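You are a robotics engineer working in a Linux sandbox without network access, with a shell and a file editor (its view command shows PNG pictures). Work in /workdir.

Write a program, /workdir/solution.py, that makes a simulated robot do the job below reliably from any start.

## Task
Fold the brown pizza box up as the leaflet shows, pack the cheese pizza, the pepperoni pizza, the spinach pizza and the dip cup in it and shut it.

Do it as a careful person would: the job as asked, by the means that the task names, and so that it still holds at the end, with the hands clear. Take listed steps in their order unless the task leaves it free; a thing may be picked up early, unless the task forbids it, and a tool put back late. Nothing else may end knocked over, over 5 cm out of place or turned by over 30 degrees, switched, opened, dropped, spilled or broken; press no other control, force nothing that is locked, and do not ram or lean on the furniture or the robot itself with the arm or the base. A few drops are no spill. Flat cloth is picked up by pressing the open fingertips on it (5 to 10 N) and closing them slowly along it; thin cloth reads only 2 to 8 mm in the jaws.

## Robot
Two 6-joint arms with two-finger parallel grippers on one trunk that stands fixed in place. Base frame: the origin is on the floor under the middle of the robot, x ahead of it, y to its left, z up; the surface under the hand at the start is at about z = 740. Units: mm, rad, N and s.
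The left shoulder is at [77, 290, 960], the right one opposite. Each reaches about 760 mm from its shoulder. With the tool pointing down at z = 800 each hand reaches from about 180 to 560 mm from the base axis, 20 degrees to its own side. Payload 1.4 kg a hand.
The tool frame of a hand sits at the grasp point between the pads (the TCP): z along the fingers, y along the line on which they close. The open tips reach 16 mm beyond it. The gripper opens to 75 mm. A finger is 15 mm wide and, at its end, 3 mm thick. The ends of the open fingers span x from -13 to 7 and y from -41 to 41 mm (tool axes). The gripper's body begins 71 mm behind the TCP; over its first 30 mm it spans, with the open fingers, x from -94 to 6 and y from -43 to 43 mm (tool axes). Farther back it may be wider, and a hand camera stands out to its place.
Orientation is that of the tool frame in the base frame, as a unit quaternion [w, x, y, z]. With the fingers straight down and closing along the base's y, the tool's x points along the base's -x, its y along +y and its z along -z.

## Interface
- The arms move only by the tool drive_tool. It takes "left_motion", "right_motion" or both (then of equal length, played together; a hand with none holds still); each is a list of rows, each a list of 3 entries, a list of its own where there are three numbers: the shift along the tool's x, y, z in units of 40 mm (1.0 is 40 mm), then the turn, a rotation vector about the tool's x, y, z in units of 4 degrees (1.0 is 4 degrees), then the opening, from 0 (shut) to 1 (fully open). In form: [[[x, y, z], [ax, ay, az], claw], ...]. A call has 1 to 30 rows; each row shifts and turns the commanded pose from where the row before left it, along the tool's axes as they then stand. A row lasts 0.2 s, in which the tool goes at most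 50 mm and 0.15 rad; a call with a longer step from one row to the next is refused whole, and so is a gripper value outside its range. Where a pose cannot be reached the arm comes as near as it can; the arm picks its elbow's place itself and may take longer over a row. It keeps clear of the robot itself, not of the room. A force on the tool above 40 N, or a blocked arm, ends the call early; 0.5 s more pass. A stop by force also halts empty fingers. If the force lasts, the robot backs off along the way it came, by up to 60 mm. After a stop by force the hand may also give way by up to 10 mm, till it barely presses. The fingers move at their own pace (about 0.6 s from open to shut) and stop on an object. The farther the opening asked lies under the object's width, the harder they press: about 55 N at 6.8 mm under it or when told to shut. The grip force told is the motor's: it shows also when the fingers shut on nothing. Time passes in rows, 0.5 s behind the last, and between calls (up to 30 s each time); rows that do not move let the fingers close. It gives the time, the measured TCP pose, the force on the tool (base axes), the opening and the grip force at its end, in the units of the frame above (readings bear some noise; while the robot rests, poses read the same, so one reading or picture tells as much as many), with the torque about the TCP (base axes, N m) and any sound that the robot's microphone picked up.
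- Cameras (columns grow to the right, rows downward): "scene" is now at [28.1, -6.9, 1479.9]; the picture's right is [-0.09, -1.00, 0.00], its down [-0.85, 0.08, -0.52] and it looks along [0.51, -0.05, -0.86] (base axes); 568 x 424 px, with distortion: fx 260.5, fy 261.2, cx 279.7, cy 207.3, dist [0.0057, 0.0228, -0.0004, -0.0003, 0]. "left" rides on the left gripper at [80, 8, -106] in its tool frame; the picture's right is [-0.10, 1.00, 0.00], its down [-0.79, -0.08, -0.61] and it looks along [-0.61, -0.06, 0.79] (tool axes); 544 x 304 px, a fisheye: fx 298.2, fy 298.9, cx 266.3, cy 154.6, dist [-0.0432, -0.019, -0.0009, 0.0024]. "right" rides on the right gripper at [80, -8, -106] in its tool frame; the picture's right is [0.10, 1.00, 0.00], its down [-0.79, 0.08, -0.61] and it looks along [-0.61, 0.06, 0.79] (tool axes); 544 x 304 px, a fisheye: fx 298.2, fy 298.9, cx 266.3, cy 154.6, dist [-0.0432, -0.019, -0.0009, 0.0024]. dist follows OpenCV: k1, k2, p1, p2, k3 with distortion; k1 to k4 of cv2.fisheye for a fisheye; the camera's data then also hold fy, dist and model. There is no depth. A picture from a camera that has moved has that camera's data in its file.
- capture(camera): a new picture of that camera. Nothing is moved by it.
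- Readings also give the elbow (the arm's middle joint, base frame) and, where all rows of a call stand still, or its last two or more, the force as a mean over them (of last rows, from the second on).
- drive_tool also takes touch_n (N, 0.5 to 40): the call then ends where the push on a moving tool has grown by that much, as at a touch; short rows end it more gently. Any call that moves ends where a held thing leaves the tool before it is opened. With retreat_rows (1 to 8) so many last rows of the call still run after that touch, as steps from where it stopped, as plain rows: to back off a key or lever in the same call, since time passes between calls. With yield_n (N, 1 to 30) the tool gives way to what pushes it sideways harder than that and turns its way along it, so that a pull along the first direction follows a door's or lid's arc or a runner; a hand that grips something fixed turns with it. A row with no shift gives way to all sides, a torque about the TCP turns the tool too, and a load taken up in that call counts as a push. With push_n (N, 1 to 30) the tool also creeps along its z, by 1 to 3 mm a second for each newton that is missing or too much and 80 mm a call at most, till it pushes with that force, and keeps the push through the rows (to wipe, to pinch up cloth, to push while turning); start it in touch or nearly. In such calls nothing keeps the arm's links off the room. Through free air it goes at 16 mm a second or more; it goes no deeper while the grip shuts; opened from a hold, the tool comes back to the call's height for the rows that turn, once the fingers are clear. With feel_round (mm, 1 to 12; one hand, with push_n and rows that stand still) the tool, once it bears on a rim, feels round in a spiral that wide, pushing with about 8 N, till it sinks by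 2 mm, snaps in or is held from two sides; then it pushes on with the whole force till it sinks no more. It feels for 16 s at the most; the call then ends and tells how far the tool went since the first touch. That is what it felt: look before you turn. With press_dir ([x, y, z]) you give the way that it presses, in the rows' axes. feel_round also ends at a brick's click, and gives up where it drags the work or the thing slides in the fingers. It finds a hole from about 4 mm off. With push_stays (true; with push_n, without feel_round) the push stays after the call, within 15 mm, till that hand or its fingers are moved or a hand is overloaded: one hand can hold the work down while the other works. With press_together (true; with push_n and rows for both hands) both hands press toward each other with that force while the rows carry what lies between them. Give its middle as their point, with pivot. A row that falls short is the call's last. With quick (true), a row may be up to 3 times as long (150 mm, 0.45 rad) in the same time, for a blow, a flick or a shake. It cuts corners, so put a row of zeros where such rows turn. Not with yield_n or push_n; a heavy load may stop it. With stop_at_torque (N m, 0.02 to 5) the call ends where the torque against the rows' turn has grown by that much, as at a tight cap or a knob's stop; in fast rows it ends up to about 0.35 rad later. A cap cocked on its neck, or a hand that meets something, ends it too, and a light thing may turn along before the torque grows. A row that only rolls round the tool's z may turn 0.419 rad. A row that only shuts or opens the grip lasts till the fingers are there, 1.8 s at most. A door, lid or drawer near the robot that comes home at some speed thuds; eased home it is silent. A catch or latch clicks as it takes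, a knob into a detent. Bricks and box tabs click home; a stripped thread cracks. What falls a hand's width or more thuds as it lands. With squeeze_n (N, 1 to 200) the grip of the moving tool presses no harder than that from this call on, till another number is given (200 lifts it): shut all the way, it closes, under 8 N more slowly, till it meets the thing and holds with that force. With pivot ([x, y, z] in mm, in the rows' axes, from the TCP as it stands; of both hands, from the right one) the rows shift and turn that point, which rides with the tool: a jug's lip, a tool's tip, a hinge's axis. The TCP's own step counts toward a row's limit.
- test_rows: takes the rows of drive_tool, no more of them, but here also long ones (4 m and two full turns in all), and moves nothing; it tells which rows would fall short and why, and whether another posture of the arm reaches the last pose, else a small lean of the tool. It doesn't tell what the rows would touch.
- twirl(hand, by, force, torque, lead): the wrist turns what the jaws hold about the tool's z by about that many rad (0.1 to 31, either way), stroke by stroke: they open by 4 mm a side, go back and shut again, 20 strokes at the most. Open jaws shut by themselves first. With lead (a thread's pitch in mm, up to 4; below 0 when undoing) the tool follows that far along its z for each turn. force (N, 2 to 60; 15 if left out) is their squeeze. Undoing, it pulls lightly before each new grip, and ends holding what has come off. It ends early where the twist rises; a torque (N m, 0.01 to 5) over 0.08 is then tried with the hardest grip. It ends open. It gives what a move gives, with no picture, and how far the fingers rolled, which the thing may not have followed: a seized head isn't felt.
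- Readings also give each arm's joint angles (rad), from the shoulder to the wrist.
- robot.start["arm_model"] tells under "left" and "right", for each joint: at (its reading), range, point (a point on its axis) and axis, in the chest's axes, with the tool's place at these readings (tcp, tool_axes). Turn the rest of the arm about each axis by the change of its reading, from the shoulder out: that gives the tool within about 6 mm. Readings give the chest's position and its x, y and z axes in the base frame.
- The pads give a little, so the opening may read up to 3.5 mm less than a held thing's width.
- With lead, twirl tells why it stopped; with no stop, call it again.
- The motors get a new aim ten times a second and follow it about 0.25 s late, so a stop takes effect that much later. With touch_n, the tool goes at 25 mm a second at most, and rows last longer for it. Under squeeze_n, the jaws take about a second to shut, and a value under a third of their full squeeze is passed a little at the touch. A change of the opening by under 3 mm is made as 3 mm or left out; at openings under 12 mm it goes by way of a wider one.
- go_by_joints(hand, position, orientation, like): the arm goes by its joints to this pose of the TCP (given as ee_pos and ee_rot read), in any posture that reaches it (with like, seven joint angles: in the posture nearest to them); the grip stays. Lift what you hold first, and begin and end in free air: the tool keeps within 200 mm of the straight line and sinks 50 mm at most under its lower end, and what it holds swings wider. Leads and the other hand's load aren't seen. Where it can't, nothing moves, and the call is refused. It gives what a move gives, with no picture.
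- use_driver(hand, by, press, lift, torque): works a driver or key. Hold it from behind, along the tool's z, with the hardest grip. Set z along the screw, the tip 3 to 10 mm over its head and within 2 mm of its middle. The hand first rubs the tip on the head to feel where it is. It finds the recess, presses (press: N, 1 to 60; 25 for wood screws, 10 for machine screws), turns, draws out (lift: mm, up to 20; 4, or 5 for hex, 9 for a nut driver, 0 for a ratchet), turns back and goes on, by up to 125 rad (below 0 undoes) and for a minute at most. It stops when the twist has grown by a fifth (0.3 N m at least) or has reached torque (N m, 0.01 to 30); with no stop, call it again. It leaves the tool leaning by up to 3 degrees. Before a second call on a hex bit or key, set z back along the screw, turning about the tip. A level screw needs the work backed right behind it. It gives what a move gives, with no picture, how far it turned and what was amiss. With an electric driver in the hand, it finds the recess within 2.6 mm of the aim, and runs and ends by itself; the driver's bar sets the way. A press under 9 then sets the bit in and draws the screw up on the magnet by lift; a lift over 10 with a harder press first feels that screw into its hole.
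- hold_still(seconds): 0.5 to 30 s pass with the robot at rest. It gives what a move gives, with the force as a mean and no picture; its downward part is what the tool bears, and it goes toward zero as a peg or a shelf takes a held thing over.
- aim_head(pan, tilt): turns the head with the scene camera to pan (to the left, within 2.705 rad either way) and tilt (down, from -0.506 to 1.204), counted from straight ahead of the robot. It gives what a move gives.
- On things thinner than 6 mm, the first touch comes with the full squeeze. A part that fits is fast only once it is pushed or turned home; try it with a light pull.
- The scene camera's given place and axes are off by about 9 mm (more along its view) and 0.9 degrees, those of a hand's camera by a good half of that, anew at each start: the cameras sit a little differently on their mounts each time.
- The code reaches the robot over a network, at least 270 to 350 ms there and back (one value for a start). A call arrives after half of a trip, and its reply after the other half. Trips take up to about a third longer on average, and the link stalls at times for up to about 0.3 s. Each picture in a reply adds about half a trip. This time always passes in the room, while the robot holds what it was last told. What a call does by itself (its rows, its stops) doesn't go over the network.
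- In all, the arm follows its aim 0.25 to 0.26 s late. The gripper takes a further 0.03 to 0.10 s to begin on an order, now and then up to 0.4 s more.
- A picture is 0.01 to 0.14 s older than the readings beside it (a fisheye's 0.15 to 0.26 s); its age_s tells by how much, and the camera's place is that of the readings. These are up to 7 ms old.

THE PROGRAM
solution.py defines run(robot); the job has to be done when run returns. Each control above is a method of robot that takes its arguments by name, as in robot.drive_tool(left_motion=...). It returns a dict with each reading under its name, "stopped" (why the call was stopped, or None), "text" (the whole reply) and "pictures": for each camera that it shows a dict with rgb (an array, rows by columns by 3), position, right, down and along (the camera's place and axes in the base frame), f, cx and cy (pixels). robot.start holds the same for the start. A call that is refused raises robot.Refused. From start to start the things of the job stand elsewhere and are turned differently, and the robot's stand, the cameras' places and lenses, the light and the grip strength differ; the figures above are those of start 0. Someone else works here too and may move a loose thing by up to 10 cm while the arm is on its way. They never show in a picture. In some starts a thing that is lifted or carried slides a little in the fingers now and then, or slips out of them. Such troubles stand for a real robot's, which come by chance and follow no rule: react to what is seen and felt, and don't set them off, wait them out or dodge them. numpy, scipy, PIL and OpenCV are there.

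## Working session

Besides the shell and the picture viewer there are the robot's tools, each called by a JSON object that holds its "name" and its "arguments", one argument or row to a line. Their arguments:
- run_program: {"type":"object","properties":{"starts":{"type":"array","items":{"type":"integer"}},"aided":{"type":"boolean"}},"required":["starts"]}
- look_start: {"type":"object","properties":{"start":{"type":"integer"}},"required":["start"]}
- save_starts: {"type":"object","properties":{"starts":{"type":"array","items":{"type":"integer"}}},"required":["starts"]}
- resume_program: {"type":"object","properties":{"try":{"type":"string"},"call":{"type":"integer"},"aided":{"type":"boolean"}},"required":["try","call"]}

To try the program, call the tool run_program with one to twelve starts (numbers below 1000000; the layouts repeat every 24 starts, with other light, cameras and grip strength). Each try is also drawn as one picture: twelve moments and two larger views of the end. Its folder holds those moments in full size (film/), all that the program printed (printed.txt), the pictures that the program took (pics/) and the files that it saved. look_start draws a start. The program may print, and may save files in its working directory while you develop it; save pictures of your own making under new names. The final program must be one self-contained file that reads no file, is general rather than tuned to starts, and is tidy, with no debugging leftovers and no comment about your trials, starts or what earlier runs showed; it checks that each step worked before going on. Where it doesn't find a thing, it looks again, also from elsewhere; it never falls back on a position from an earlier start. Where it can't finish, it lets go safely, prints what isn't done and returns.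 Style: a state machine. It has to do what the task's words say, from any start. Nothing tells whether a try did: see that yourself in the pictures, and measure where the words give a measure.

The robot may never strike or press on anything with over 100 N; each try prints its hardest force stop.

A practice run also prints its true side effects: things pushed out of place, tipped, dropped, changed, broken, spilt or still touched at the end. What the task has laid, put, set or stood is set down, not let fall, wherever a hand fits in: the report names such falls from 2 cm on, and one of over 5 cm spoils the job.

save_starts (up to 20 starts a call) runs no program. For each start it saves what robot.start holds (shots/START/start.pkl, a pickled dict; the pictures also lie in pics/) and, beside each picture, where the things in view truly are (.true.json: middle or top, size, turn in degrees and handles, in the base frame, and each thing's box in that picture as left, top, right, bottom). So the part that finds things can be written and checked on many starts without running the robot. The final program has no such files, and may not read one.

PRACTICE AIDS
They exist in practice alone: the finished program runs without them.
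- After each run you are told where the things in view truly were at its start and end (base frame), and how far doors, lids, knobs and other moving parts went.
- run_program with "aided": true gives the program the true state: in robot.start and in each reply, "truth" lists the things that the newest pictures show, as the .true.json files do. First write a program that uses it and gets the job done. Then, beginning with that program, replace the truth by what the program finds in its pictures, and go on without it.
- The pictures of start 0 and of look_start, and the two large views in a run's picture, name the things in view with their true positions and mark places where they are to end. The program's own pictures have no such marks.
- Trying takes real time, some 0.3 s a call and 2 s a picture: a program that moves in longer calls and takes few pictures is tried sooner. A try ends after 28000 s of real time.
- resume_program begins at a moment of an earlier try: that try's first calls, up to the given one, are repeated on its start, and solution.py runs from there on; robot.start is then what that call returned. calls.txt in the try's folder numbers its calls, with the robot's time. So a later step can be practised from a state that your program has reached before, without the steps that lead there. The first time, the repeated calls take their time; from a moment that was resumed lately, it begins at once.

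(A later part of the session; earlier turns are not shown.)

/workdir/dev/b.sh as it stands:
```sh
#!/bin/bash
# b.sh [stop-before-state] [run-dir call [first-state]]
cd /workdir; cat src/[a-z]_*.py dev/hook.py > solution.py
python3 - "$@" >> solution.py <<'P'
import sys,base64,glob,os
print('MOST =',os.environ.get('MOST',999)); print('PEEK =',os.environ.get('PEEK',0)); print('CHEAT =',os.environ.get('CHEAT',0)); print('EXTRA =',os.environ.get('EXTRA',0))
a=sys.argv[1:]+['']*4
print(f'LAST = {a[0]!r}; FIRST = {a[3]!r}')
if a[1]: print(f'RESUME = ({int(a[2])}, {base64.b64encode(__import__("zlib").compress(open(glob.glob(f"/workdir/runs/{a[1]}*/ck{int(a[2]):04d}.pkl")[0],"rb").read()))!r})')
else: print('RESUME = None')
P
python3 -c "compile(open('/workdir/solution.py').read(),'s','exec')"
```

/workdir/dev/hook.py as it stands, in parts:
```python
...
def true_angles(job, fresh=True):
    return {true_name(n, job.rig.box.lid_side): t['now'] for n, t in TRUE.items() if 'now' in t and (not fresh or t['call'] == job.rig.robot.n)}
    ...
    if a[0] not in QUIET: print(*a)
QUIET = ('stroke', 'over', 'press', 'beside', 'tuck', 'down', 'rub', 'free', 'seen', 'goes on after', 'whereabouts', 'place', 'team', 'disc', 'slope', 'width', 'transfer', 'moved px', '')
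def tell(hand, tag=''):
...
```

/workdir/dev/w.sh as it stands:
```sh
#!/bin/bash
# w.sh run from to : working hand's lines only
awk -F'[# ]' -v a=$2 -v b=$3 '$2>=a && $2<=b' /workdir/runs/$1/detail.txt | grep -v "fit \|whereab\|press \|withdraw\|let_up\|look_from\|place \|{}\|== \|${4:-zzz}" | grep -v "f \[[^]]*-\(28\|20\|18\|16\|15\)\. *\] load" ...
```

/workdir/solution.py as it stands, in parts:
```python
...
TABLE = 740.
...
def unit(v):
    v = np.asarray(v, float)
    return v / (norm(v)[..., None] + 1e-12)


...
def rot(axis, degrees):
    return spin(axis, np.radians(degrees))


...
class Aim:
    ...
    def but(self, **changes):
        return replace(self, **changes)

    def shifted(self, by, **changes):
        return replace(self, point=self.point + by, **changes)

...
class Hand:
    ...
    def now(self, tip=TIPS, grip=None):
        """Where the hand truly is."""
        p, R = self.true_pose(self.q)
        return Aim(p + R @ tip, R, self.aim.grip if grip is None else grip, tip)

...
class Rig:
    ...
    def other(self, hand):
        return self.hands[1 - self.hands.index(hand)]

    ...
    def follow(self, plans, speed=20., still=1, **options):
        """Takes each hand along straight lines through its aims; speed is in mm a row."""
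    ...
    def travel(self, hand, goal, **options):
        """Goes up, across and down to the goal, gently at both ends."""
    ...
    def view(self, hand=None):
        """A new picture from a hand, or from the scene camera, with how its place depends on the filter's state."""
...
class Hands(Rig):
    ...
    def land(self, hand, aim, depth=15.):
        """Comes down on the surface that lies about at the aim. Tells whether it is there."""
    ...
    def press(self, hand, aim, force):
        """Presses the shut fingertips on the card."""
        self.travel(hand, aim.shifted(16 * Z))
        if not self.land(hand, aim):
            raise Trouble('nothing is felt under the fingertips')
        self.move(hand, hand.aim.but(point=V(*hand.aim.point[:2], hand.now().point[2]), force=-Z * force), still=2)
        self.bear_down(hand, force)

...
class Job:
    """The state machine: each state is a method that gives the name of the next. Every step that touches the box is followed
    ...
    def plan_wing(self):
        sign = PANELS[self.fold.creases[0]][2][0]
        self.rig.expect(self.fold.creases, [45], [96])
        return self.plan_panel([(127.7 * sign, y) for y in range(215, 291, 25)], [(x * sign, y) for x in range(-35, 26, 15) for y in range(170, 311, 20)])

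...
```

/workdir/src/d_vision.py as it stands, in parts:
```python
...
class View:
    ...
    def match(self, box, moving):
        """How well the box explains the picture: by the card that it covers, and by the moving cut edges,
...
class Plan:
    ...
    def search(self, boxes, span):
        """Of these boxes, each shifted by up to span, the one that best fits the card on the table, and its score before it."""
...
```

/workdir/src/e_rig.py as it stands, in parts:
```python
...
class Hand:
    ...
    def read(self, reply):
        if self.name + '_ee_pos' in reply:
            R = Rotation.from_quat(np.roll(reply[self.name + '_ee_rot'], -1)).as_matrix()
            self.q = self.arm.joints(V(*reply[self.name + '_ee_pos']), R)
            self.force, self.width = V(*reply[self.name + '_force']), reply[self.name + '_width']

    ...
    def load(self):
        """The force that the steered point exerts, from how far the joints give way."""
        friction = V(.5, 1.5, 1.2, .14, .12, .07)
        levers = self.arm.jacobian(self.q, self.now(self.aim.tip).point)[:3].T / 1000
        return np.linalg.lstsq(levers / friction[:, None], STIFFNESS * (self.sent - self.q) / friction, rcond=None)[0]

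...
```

View /tmp/m.png

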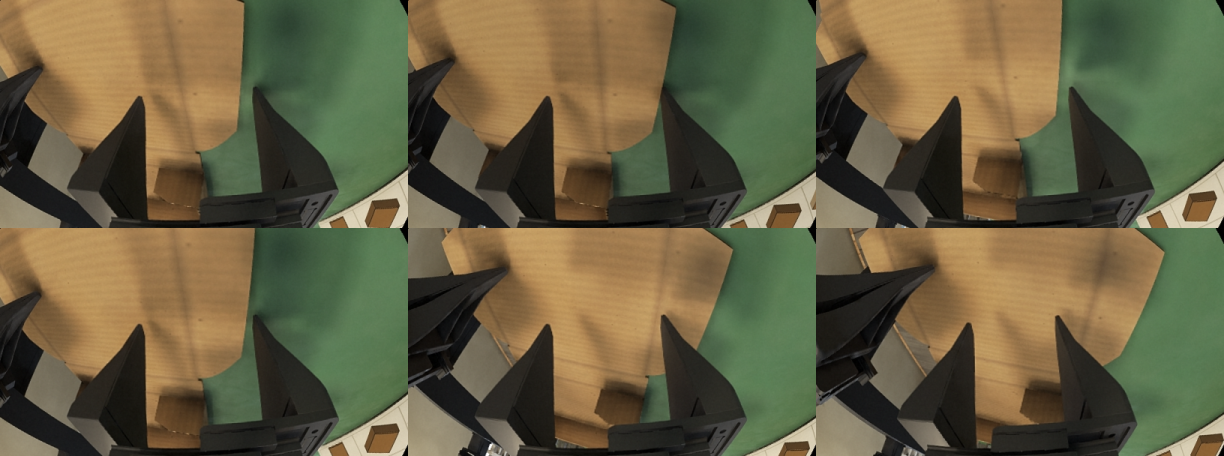

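```bash
cd /workdir; cat > dev/pry.py <<'P'
import glob,re,sys
def nums(s): return [float(x) for x in re.findall(r'-?\d+\.?\d*',s)]
for f in sorted(sum((glob.glob(f'/workdir/runs/{r}_start*/detail.txt') for r in sys.argv[1:]),[])):
    L=open(f).read().split('\n'); team=None
    for i,l in enumerate(L):
        if '==' in l: st=l.split()[2]
        if ' team ' in l: team=l; hand=l.split()[3][0]; k=0
        m=re.match(r'#(\d+) bend (.) aim (\[.*?\]) off (\[.*?\]) f (\[.*?\]) load (\[.*?\]) F (\[.*?\])',l)
        if m and m[2]==hand and st in('side','wing','flap') and max(abs(x) for x in nums(m[5])[:2])>=19.9 and nums(m[5])[2]==-7:
            tr=[x for x in L[i:i+7] if 'TRUE' in x]; res=re.findall(r'(?:side|wing|flap)\': (\d+)',tr[-1]) if tr else ''
            if res and int(res[0])>=9 and st!='wing': continue
            print(f[14:26].replace('_start',':').split('/')[0],m[1],st[0],hand,nums(m[3]),re.search(r'\] (\[.*?\]) holder',team)[1],'off',nums(m[4]),'ld',nums(m[6]),'Fz',nums(m[7])[2],'->',*res)
P
python3 dev/pry.py 073 074 | sed 's/, / /g; s/\.0 / /g; s/\.0\]/]/g'
```

```text
073:0 101 s r [140 -59.9 -0.3] [-0.19 0.25 -0.95] off [-10.6 1.9 -2.7] ld [-17.6 3.4 -3.3] Fz 9.5 -> 8
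073:14 85 s r [140 -59.8 -1.5] [-0.19 0.25 -0.95] off [-10 -0.9 -3.3] ld [-18 -0.3 -3.3] Fz 10.2 -> 5
073:14 396 w l [128 264.8 -3] [-0.19 -0.25 -0.95] off [-10.6 2.7 -3] ld [-18.6 2.9 -2.5] Fz 11 -> 5
073:14 528 f l [0 367 -2] [0.25 -0.19 -0.95] off [-4.9 -4.9 -0.3] ld [-1 -18 -12] Fz 7.7 -> 8
073:2 102 s r [140 -30 0.4] [-0.19 0.48 -0.86] off [-7.7 -1.1 -3.4] ld [-18.4 0.2 -2.1] Fz 8.3 -> 5
073:2 153 s l [-140.2 0.1 0.6] [0.19 -0.25 -0.95] off [7.1 1.4 1.4] ld [18.3 -6.6 -9.7] Fz 3.6 -> 4
073:20 84 s l [139.9 -59.7 -1.7] [-0.19 -0.26 -0.95] off [-10.4 -0.7 -1.9] ld [-17.4 -0.3 -6.1] Fz 7.6 -> 5
073:20 392 w r [127.7 215 -1.6] [-0.19 0.26 -0.95] off [-9.4 3.7 -3.3] ld [-18.9 1.4 -2.4] Fz 9.8 -> 4
073:20 438 w l [-127.7 265 8.1] [0.19 -0.48 -0.86] off [13 -6 2.1] ld [17.4 10.1 -13.2] Fz 1.9 ->
073:20 476 w l [-127.7 215 6.1] [0.19 -0.48 -0.86] off [11.4 -3.1 2.3] ld [17.8 10.2 -13] Fz 5.3 -> 11
073:21 83 s l [139.9 -29.8 0] [-0.18 -0.48 -0.86] off [-7.6 -1.8 -3.5] ld [-18.9 0.2 -0.6] Fz 12.1 -> 6
073:4 82 s r [140 -60 -0.7] [-0.19 0.26 -0.95] off [-9.4 -0.9 -2.7] ld [-18 -0.3 -3.3] Fz 7.3 -> 7
073:5 82 s r [139.9 -59.8 0.3] [-0.19 0.47 -0.86] off [-9.7 -0.3 -3.4] ld [-17.6 1.5 -3.7] Fz 11.7 -> 6
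073:9 105 s r [140 -59.9 -0.2] [-0.19 0.48 -0.86] off [-6.5 -1.3 -3.9] ld [-18.7 -0.9 -0.7] Fz 7.1 -> 8
074:0 101 s r [140 -59.9 -0.4] [-0.19 0.26 -0.95] off [-10.2 1.7 -2.6] ld [-18.5 3.2 -2.3] Fz 10.9 -> 7
074:14 105 s r [140 -59.8 -1.8] [-0.19 0.25 -0.95] off [-10.1 0.9 -2.3] ld [-17.7 -1 -5.2] Fz 6.3 -> 7
074:14 396 w l [127.9 264.7 -2.4] [-0.19 -0.26 -0.95] off [-7.9 3 -3.8] ld [-19.2 2.7 -0.9] Fz 12.7 -> 3
074:2 101 s r [140 -30 0.6] [-0.19 0.48 -0.86] off [-7.7 -0.9 -3.5] ld [-19 -0.1 -1.5] Fz 9 -> 4
074:2 151 s l [-140.2 0.1 0.8] [0.19 -0.25 -0.95] off [7.1 1 1.4] ld [18.2 -6.2 -9.2] Fz 2.2 -> 6
074:2 425 w l [127.8 289.9 -1.7] [-0.19 0.25 -0.95] off [-9.2 -1.5 -3] ld [-18.3 -1.7 -2.8] Fz 9.8 -> 2
074:2 474 w r [-127.7 265 1.5] [0.18 0.48 -0.86] off [11.5 -3.9 1.2] ld [17.4 8.5 -12.4] Fz 4.8 ->
074:2 514 w r [-127.7 265 1.1] [0.18 0.48 -0.86] off [11.5 -2.6 1.6] ld [17.8 9.1 -12.6] Fz 5.3 -> 12
074:20 102 s l [139.9 -59.8 -1.4] [-0.19 -0.48 -0.86] off [-12 -2.2 -3.5] ld [-17.5 -2.6 -3.5] Fz 9.2 -> 6
074:20 192 s l [-140 60.2 3.2] [0.19 -0.26 -0.95] off [7.8 -2 1.4] ld [18.3 4.5 -9.1] Fz 3.1 -> 8
074:20 461 w r [127.8 215 -1.8] [-0.18 0.26 -0.95] off [-6.9 2.5 -3.2] ld [-18.7 1.5 -2.7] Fz 9.3 -> 6
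074:20 513 w r [-127.9 289.9 -1.9] [0.19 -0.02 -0.98] off [10.6 -2.1 2.3] ld [19.6 -5.8 -13.3] Fz 1.9 ->
074:20 551 w l [-127.7 265 6.5] [0.18 -0.48 -0.86] off [12.5 -4.4 1.6] ld [17.5 9.4 -11.6] Fz 6.6 ->
074:20 591 w l [-127.7 265 6.6] [0.18 -0.48 -0.86] off [12.3 -4.4 1.8] ld [17.3 9 -11.2] Fz 4.6 -> 4
074:21 81 s l [139.9 -29.8 -0.1] [-0.18 -0.48 -0.86] off [-9.1 -2.5 -3.2] ld [-18.3 0.8 -2.1] Fz 9.2 -> 6
074:21 381 w r [127.7 289.8 -3.2] [-0.19 -0.25 -0.95] off [-7.2 -6.1 -2.3] ld [-19.9 0.3 -1.7] Fz 9.2 -> 7
074:4 86 s r [140 -59.9 -1.1] [-0.19 0.26 -0.95] off [-9 -1.4 -2.5] ld [-18.4 -0.2 -3.2] Fz 8.6 -> 7
074:5 82 s r [139.9 -59.8 0] [-0.19 0.47 -0.86] off [-9.4 0.7 -3.2] ld [-18 1 -3.3] Fz 12.4 -> 6
074:5 435 w l [127.8 239.9 -3.1] [-0.19 -0.25 -0.95] off [-9.7 4.9 -3.3] ld [-18.6 2.6 -2.4] Fz 8.4 ->
074:5 478 w l [127.8 240 -3] [-0.19 -0.25 -0.95] off [-9.5 4 -2.5] ld [-18.1 2.9 -4] Fz 10.3 ->
074:5 521 w l [127.8 239.9 -2.5] [-0.19 -0.26 -0.95] off [-9.3 4.2 -3.3] ld [-18.5 2.9 -2.6] Fz 10.4 ->
```

```bash
cd /workdir; cat > dev/vz.py <<'P'
# vz.py run:n... : zoom on the right/left fingertip
import sys,pickle,glob,numpy as np,cv2
from PIL import Image
ims=[]
for a in sys.argv[1:]:
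    r,n,side=a.split(':')
    im=pickle.load(open(f'/workdir/runs/{r}/view{int(n):04d}.pkl','rb'))['rgb']; u=345 if side=='r' else 190
    ims.append(cv2.resize(im[90:160,u-35:u+35],(280,280),interpolation=cv2.INTER_CUBIC))
c=min(len(ims),4); ims+=[ims[0]*0]*(-len(ims)%c)
Image.fromarray(np.vstack([np.hstack(ims[i:i+c]) for i in range(0,len(ims),c)])).save('/tmp/m.png')
P
python3 dev/vz.py 074_start5:434:r 074_start5:436:r 074_start21:380:l 074_start21:382:l; dev/w.sh 074_start20 497 516 "land l"; dev/w.sh 074_start20 537 552 "land r"
```

```text
#497 got 104/104
#497 {far wing: 104}
#497 team 5.1 right [-135.7 290 0] [0.19, -0.02, -0.98] holder [35 250 3] [0.17, -0.63, -0.75]
#508 land r [-135.7 289.9 5] off [-0.6 -0.8 0.9] f [0 0 0] load [0.9 0 -1.3] w 74.7 
#509 land r [-135.7 289.9 -1] off [-0.4 -0.3 -0.1] f [0 0 0] load [0.4 0.2 0.7] w 74.7 
#510 land r [-135.7 289.9 -2.7] off [-0.8 -0.3 -0] f [0 0 0] load [0.6 0.1 -0.3] w 74.7 
#511 r [-135.9 289.9 -1.9] off [-1.8 0.2 -0.4] f [0 0 -7] load [0.3 -0.5 -8.7] w 74.4 
#513 r [-127.9 289.9 -1.9] off [10.6 -2.1 2.3] f [20 -5 -7] load [19.6 -5.8 -13.3] w 75.0 
#515 r [-135.9 289.9 10.7] off [3.9 -1.6 -0.2] f [0 0 0] load [-1.2 1.2 2.3] w 74.7 
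#537 got 2/0
#537 team 4.8 left [-135.7 265 0] [0.18, -0.48, -0.86] holder [20 310 3] [-0.17, 0.52, -0.84]
#547 land l [-135.7 265 5] off [-0.1 -2 3] f [0 0 0] load [1.1 3.9 -7.2] w 75.0 
#548 land l [-135.7 265 -1] off [-0.5 -2.4 7.5] f [0 0 0] load [2.2 7.2 -15] w 75.0 
#549 l [-135.7 265 6.5] off [-1.5 -2.6 0.5] f [0 0 -7] load [0.7 1.8 -9.9] w 74.7 
#551 l [-127.7 265 6.5] off [12.5 -4.4 1.6] f [20 6.1 -7] load [17.5 9.4 -11.6] w 75.0 
```

View /tmp/m.png

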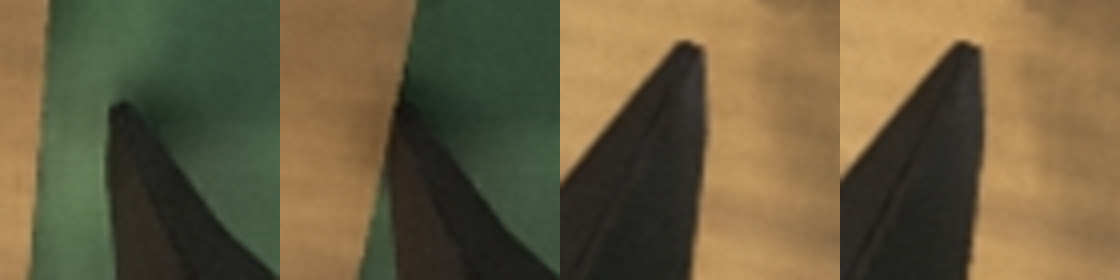

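```bash
cd /workdir; cat > dev/exp.py <<'P'
def exp(self):
    rig=self.rig; hand,strokes,stance,press,_=self.plan_wing(); holder=rig.other(hand); name=self.fold.creases[0]
    first=strokes[0][0].but(force=0*Z); edge=strokes[1][0]; out=unit(first.point-edge.point)
    rig.press(holder,stance,press); rig.travel(hand,first.shifted(22*Z)); rig.land(hand,first); offset=(hand.now(first.tip).point[2]-TABLE)*Z
    print('offset',offset[2])
    V_=[(F,7,0,1,0) for F in (20,12,7)]+[(F,7,0,0,0) for F in (20,12,7)]+[(12,d,0,0,0) for d in (2,13)]+[(F,7,t,0,0) for t in (-9,9,18) for F in (18,9)]+[(F,7,0,0,y) for y in (-15,15) for F in (18,9)]
    for F,down,tilt,line,yaw in V_:
        R=rot(Z,yaw)@rot(np.cross(Z,out),tilt)@first.R
        a=edge.but(R=R).shifted(offset)
        go=rig.work if line else (lambda h,aims,**k: rig.follow({h:aims},**k))
        try:
            go(hand,[a.shifted(8*out+10*Z,force=0*Z), a.shifted(8*out,force=-down*Z),a.but(force=-down*Z-5*out), a.but(force=-down*Z-F*out)],speed=5)
            o=(hand.now(a.tip).point-a.point)
            go(hand,[a.shifted(3.5*Z,force=5*Z-F*out), a.shifted(7*Z, force=8*Z-F*out)],speed=5,still=3)
            o2=(hand.now(a.tip).point-a.point)
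            rig.view(hand); print((F,down,tilt,line,yaw),round(true_angles(self).get(name,-99)),f'{o@out:.0f} {o[2]:.0f} {o2@out:.0f} {o2[2]:.0f}',end=' | ')
            go(hand,[a.shifted(4*Z,force=0*Z), a.shifted(10*out+4*Z, force=0*Z),a.shifted(10*out+20*Z, force=0*Z),a.shifted(-14*out+20*Z, force=0*Z),a.shifted(-14*out+3*Z, force=-6*Z),a.shifted(-14*out+12*Z, force=0*Z)],speed=8)
        except Trouble as e: print('T',str(e)[:60])
Job.exp=exp
P
sed -i 's|^cd /workdir; cat src/\[a-z\]_\*.py dev/hook.py > solution.py|cd /workdir; cat src/[a-z]_*.py dev/hook.py ${EXP:+dev/$EXP.py} > solution.py|' dev/b.sh; sed -i "s/'disc', 'slope'/'disc', 'disc green', 'slope'/" dev/hook.py; EXP=exp dev/b.sh "" 074_start5 420 exp
```

```text
(no output)
```

{"name": "resume_program", "arguments": {
  "try": "074_start5",
  "call": 420,
  "aided": true
}}

```text
start 5: the program ran to its end; ended at 1316 s after 70 calls; force stops 2, the hardest at 129 N; side effects: pizza box lid is still touched; picture: runs/075_start5/film.png
truly, at the start (base frame, mm): brown pizza box middle [475.0, -179.0, 741.0], turned -4.0 degrees; cheese pizza middle [622.0, 470.0, 760.0], turned -140.0 degrees; brown pizza box inside top [475.0, -178.0, 743.0], turned -4.0 degrees; pepperoni pizza middle [465.0, -477.0, 760.0], turned -20.0 degrees; spinach pizza middle [686.0, 393.0, 760.0], turned -60.0 degrees; dip cup middle [552.0, -427.0, 762.0], turned -60.0 degrees; brown pizza box left front ear middle [350.0, -293.0, 741.0], turned to -0.0 degrees (shut 90.0, open 0.0); brown pizza box left side middle [359.0, -170.0, 741.0], turned to 0.0 degrees (shut 90.0, open 0.0); brown pizza box left lid wing middle [388.0, 68.0, 741.0], turned to 0.0 degrees (shut 90.0, open 0.0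); brown pizza box left back ear middle [369.0, -51.0, 741.0], turned to 0.0 degrees (shut 90.0, open 0.0); brown pizza box front wall middle [465.0, -300.0, 741.0], turned to -0.0 degrees (shut 90.0, open 0.0); brown pizza box wall top middle [463.0, -327.0, 741.0], turned to -0.0 degrees (shut 90.0, open 0.0); brown pizza box inner wall middle [461.0, -354.0, 741.0], turned to 0.0 degrees (shut 90.0, open 0.0); brown pizza box lid middle [493.0, 56.0, 741.0], turned to 0.0 degrees (shut 90.0, open 0.0); brown pizza box back wall middle [484.0, -59.0, 741.0], turned to -0.0 degrees (shut 90.0, open 0.0); brown pizza box lid flap middle [502.0, 167.0, 741.0], turned to 0.0 degrees (shut 90.0, open 0.0)
truly, at the end (base frame, mm): brown pizza box middle [380.0, -71.0, 742.0], turned -2.0 degrees; cheese pizza middle [622.0, 470.0, 760.0], turned -140.0 degrees; pepperoni pizza middle [465.0, -477.0, 760.0], turned -20.0 degrees; spinach pizza middle [686.0, 393.0, 760.0], turned -60.0 degrees; dip cup middle [552.0, -427.0, 762.0], turned -60.0 degrees; brown pizza box right lid wing middle [495.0, 164.0, 742.0], turned to -0.0 degrees (shut 90.0, open 0.0); brown pizza box lid middle [390.0, 165.0, 741.0], turned to 0.0 degrees (shut 90.0, open 0.0); brown pizza box left lid wing middle [284.0, 173.0, 741.0], turned to 0.0 degrees (shut 90.0, open 0.0); brown pizza box lid flap middle [394.0, 276.0, 742.0], turned to 1.1 degrees (shut 90.0, open 0.0); brown pizza box right back ear middle [449.0, 23.0, 766.0], turned to 82.7 degrees (shut 90.0, open 0.0); brown pizza box back wall middle [385.0, 50.0, 742.0], turned to -0.0 degrees (shut 90.0, open 0.0); brown pizza box left back ear middle [320.0, 25.0, 765.0], turned to 90.0 degrees (shut 90.0, open 0.0); brown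 pizza box right side middle [472.0, -74.0, 766.0], turned to 89.2 degrees (shut 90.0, open 0.0); brown pizza box left side middle [289.0, -67.0, 766.0], turned to 90.4 degrees (shut 90.0, open 0.0); serving board middle [654.0, 431.0, 746.0], turned -140.0 degrees; brown pizza box right front ear middle [439.0, -167.0, 766.0], turned to 89.6 degrees (shut 90.0, open 0.0)
truly, parts that move: brown pizza box left front ear turns from 90 (shut) to 0 (open) degrees: -0 at the start, -23.8 to 149 on the way, 89.6 at the end; brown pizza box left side turns from 90 (shut) to 0 (open) degrees: 0 at the start, -0.8 to 144.6 on the way, 90.4 at the end; brown pizza box left lid wing turns from 90 (shut) to 0 (open) degrees: 0 at the start, 0 to 0 on the way, 0 at the end; brown pizza box left back ear turns from 90 (shut) to 0 (open) degrees: 0 at the start, -23.7 to 150.9 on the way, 90 at the end; brown pizza box front wall turns from 90 (shut) to 0 (open) degrees: -0 at the start, -0 to 90.6 on the way, 89.4 at the end; brown pizza box wall top turns from 90 (shut) to 0 (open) degrees: -0 at the start, -0 to 98.1 on the way, 90.1 at the end; brown pizza box inner wall turns from 90 (shut) to 0 (open) degrees: 0 at the start, 0 to 110.5 on the way, 89.1 at the end; brown pizza box lid turns from 90 (shut) to 0 (open) degrees: 0 at the start, 0 to 0.5 on the way, 0 at the end
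offset -3.45961873903218
(20, 7, 0, 1, 0) 4 -12 -3 -8 4 | (12, 7, 0, 1, 0) 5 -2 -1 -6 5 | (7, 7, 0, 1, 0) 5 1 -1 -5 6 | (20, 7, 0, 0, 0) 1 -9 -3 -8 2 | (12, 7, 0, 0, 0) 3 -4 -2 -6 4 | (7, 7, 0, 0, 0) 5 1 -1 -5 5 | (12, 2, 0, 0, 0) 4 -1 -1 -6 4 | (12, 13, 0, 0, 0) 4 -3 -3 -6 5 | (18, 7, -9, 0, 0) 2 -11 -4 -7 1 | (9, 7, -9, 0, 0) 2 -4 -1 -5 3 | #473 the left upper arm leant on something, up to 76 N
T a move ended early: stopped in row 7 (right hand): the force
#474 the left upper arm leant on something, up to 6 N
T a move ended early: left hand out of reach, approached as fa
T a pose is out of reach
T a pose is out of reach
#475 the left upper arm leant on something, up to 6 N
(18, 7, 0, 0, -15) 0 -9 -1 -70 14 | (9, 7, 0, 0, -15) 0 -2 -1 -34 9 | (18, 7, 0, 0, 15) 3 -7 -4 -13 4 | (9, 7, 0, 0, 15) 3 -3 -1 -8 5 | [490 None]
```

```bash
cd /workdir; wc -l src/*; cat dev/b.sh; ls dev; ls runs | tail -20
```

```text
    68 src/a_geometry.py
   108 src/b_arm.py
   138 src/c_box.py
   248 src/d_vision.py
    79 src/d_wares.py
   370 src/e_rig.py
   448 src/f_hands.py
   173 src/f_pack.py
   336 src/g_job.py
  1968 total
#!/bin/bash
# b.sh [stop-before-state] [run-dir call [first-state]]
cd /workdir; cat src/[a-z]_*.py dev/hook.py ${EXP:+dev/$EXP.py} > solution.py
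python3 - "$@" >> solution.py <<'P'
import sys,base64,glob,os
print('MOST =',os.environ.get('MOST',999)); print('PEEK =',os.environ.get('PEEK',0)); print('CHEAT =',os.environ.get('CHEAT',0)); print('EXTRA =',os.environ.get('EXTRA',0))
a=sys.argv[1:]+['']*4
print(f'LAST = {a[0]!r}; FIRST = {a[3]!r}')
if a[1]: print(f'RESUME = ({int(a[2])}, {base64.b64encode(__import__("zlib").compress(open(glob.glob(f"/workdir/runs/{a[1]}*/ck{int(a[2]):04d}.pkl")[0],"rb").read()))!r})')
else: print('RESUME = None')
P
python3 -c "compile(open('/workdir/solution.py').read(),'s','exec')"
D.npy
angles.py
b.sh
base.py
bot.py
box.py
cam.py
ck.py
crop.py
d.sh
dry.py
e1.py
e10.py
e11.py
e2.py
e3.py
e4.py
e5.py
e6.py
e7.py
e8.py
e9.py
ed.py
exp.py
fake.py
fitguard.py
fitpair.py
fitpair2.py
fitpair3.py
fitpair4.py
fitpair5.py
hook.py
kin.py
last.sh
lib0.py
lv.py
mk.sh
model.py
mont.py
off.py
p.sh
pry.py
tr.sh
vv.py
vz.py
w.sh
072_start2
072_start20
072_start4
072_start5
073_start0
073_start14
073_start2
073_start20
073_start21
073_start4
073_start5
073_start9
074_start0
074_start14
074_start2
074_start20
074_start21
074_start4
074_start5
075_start5
```

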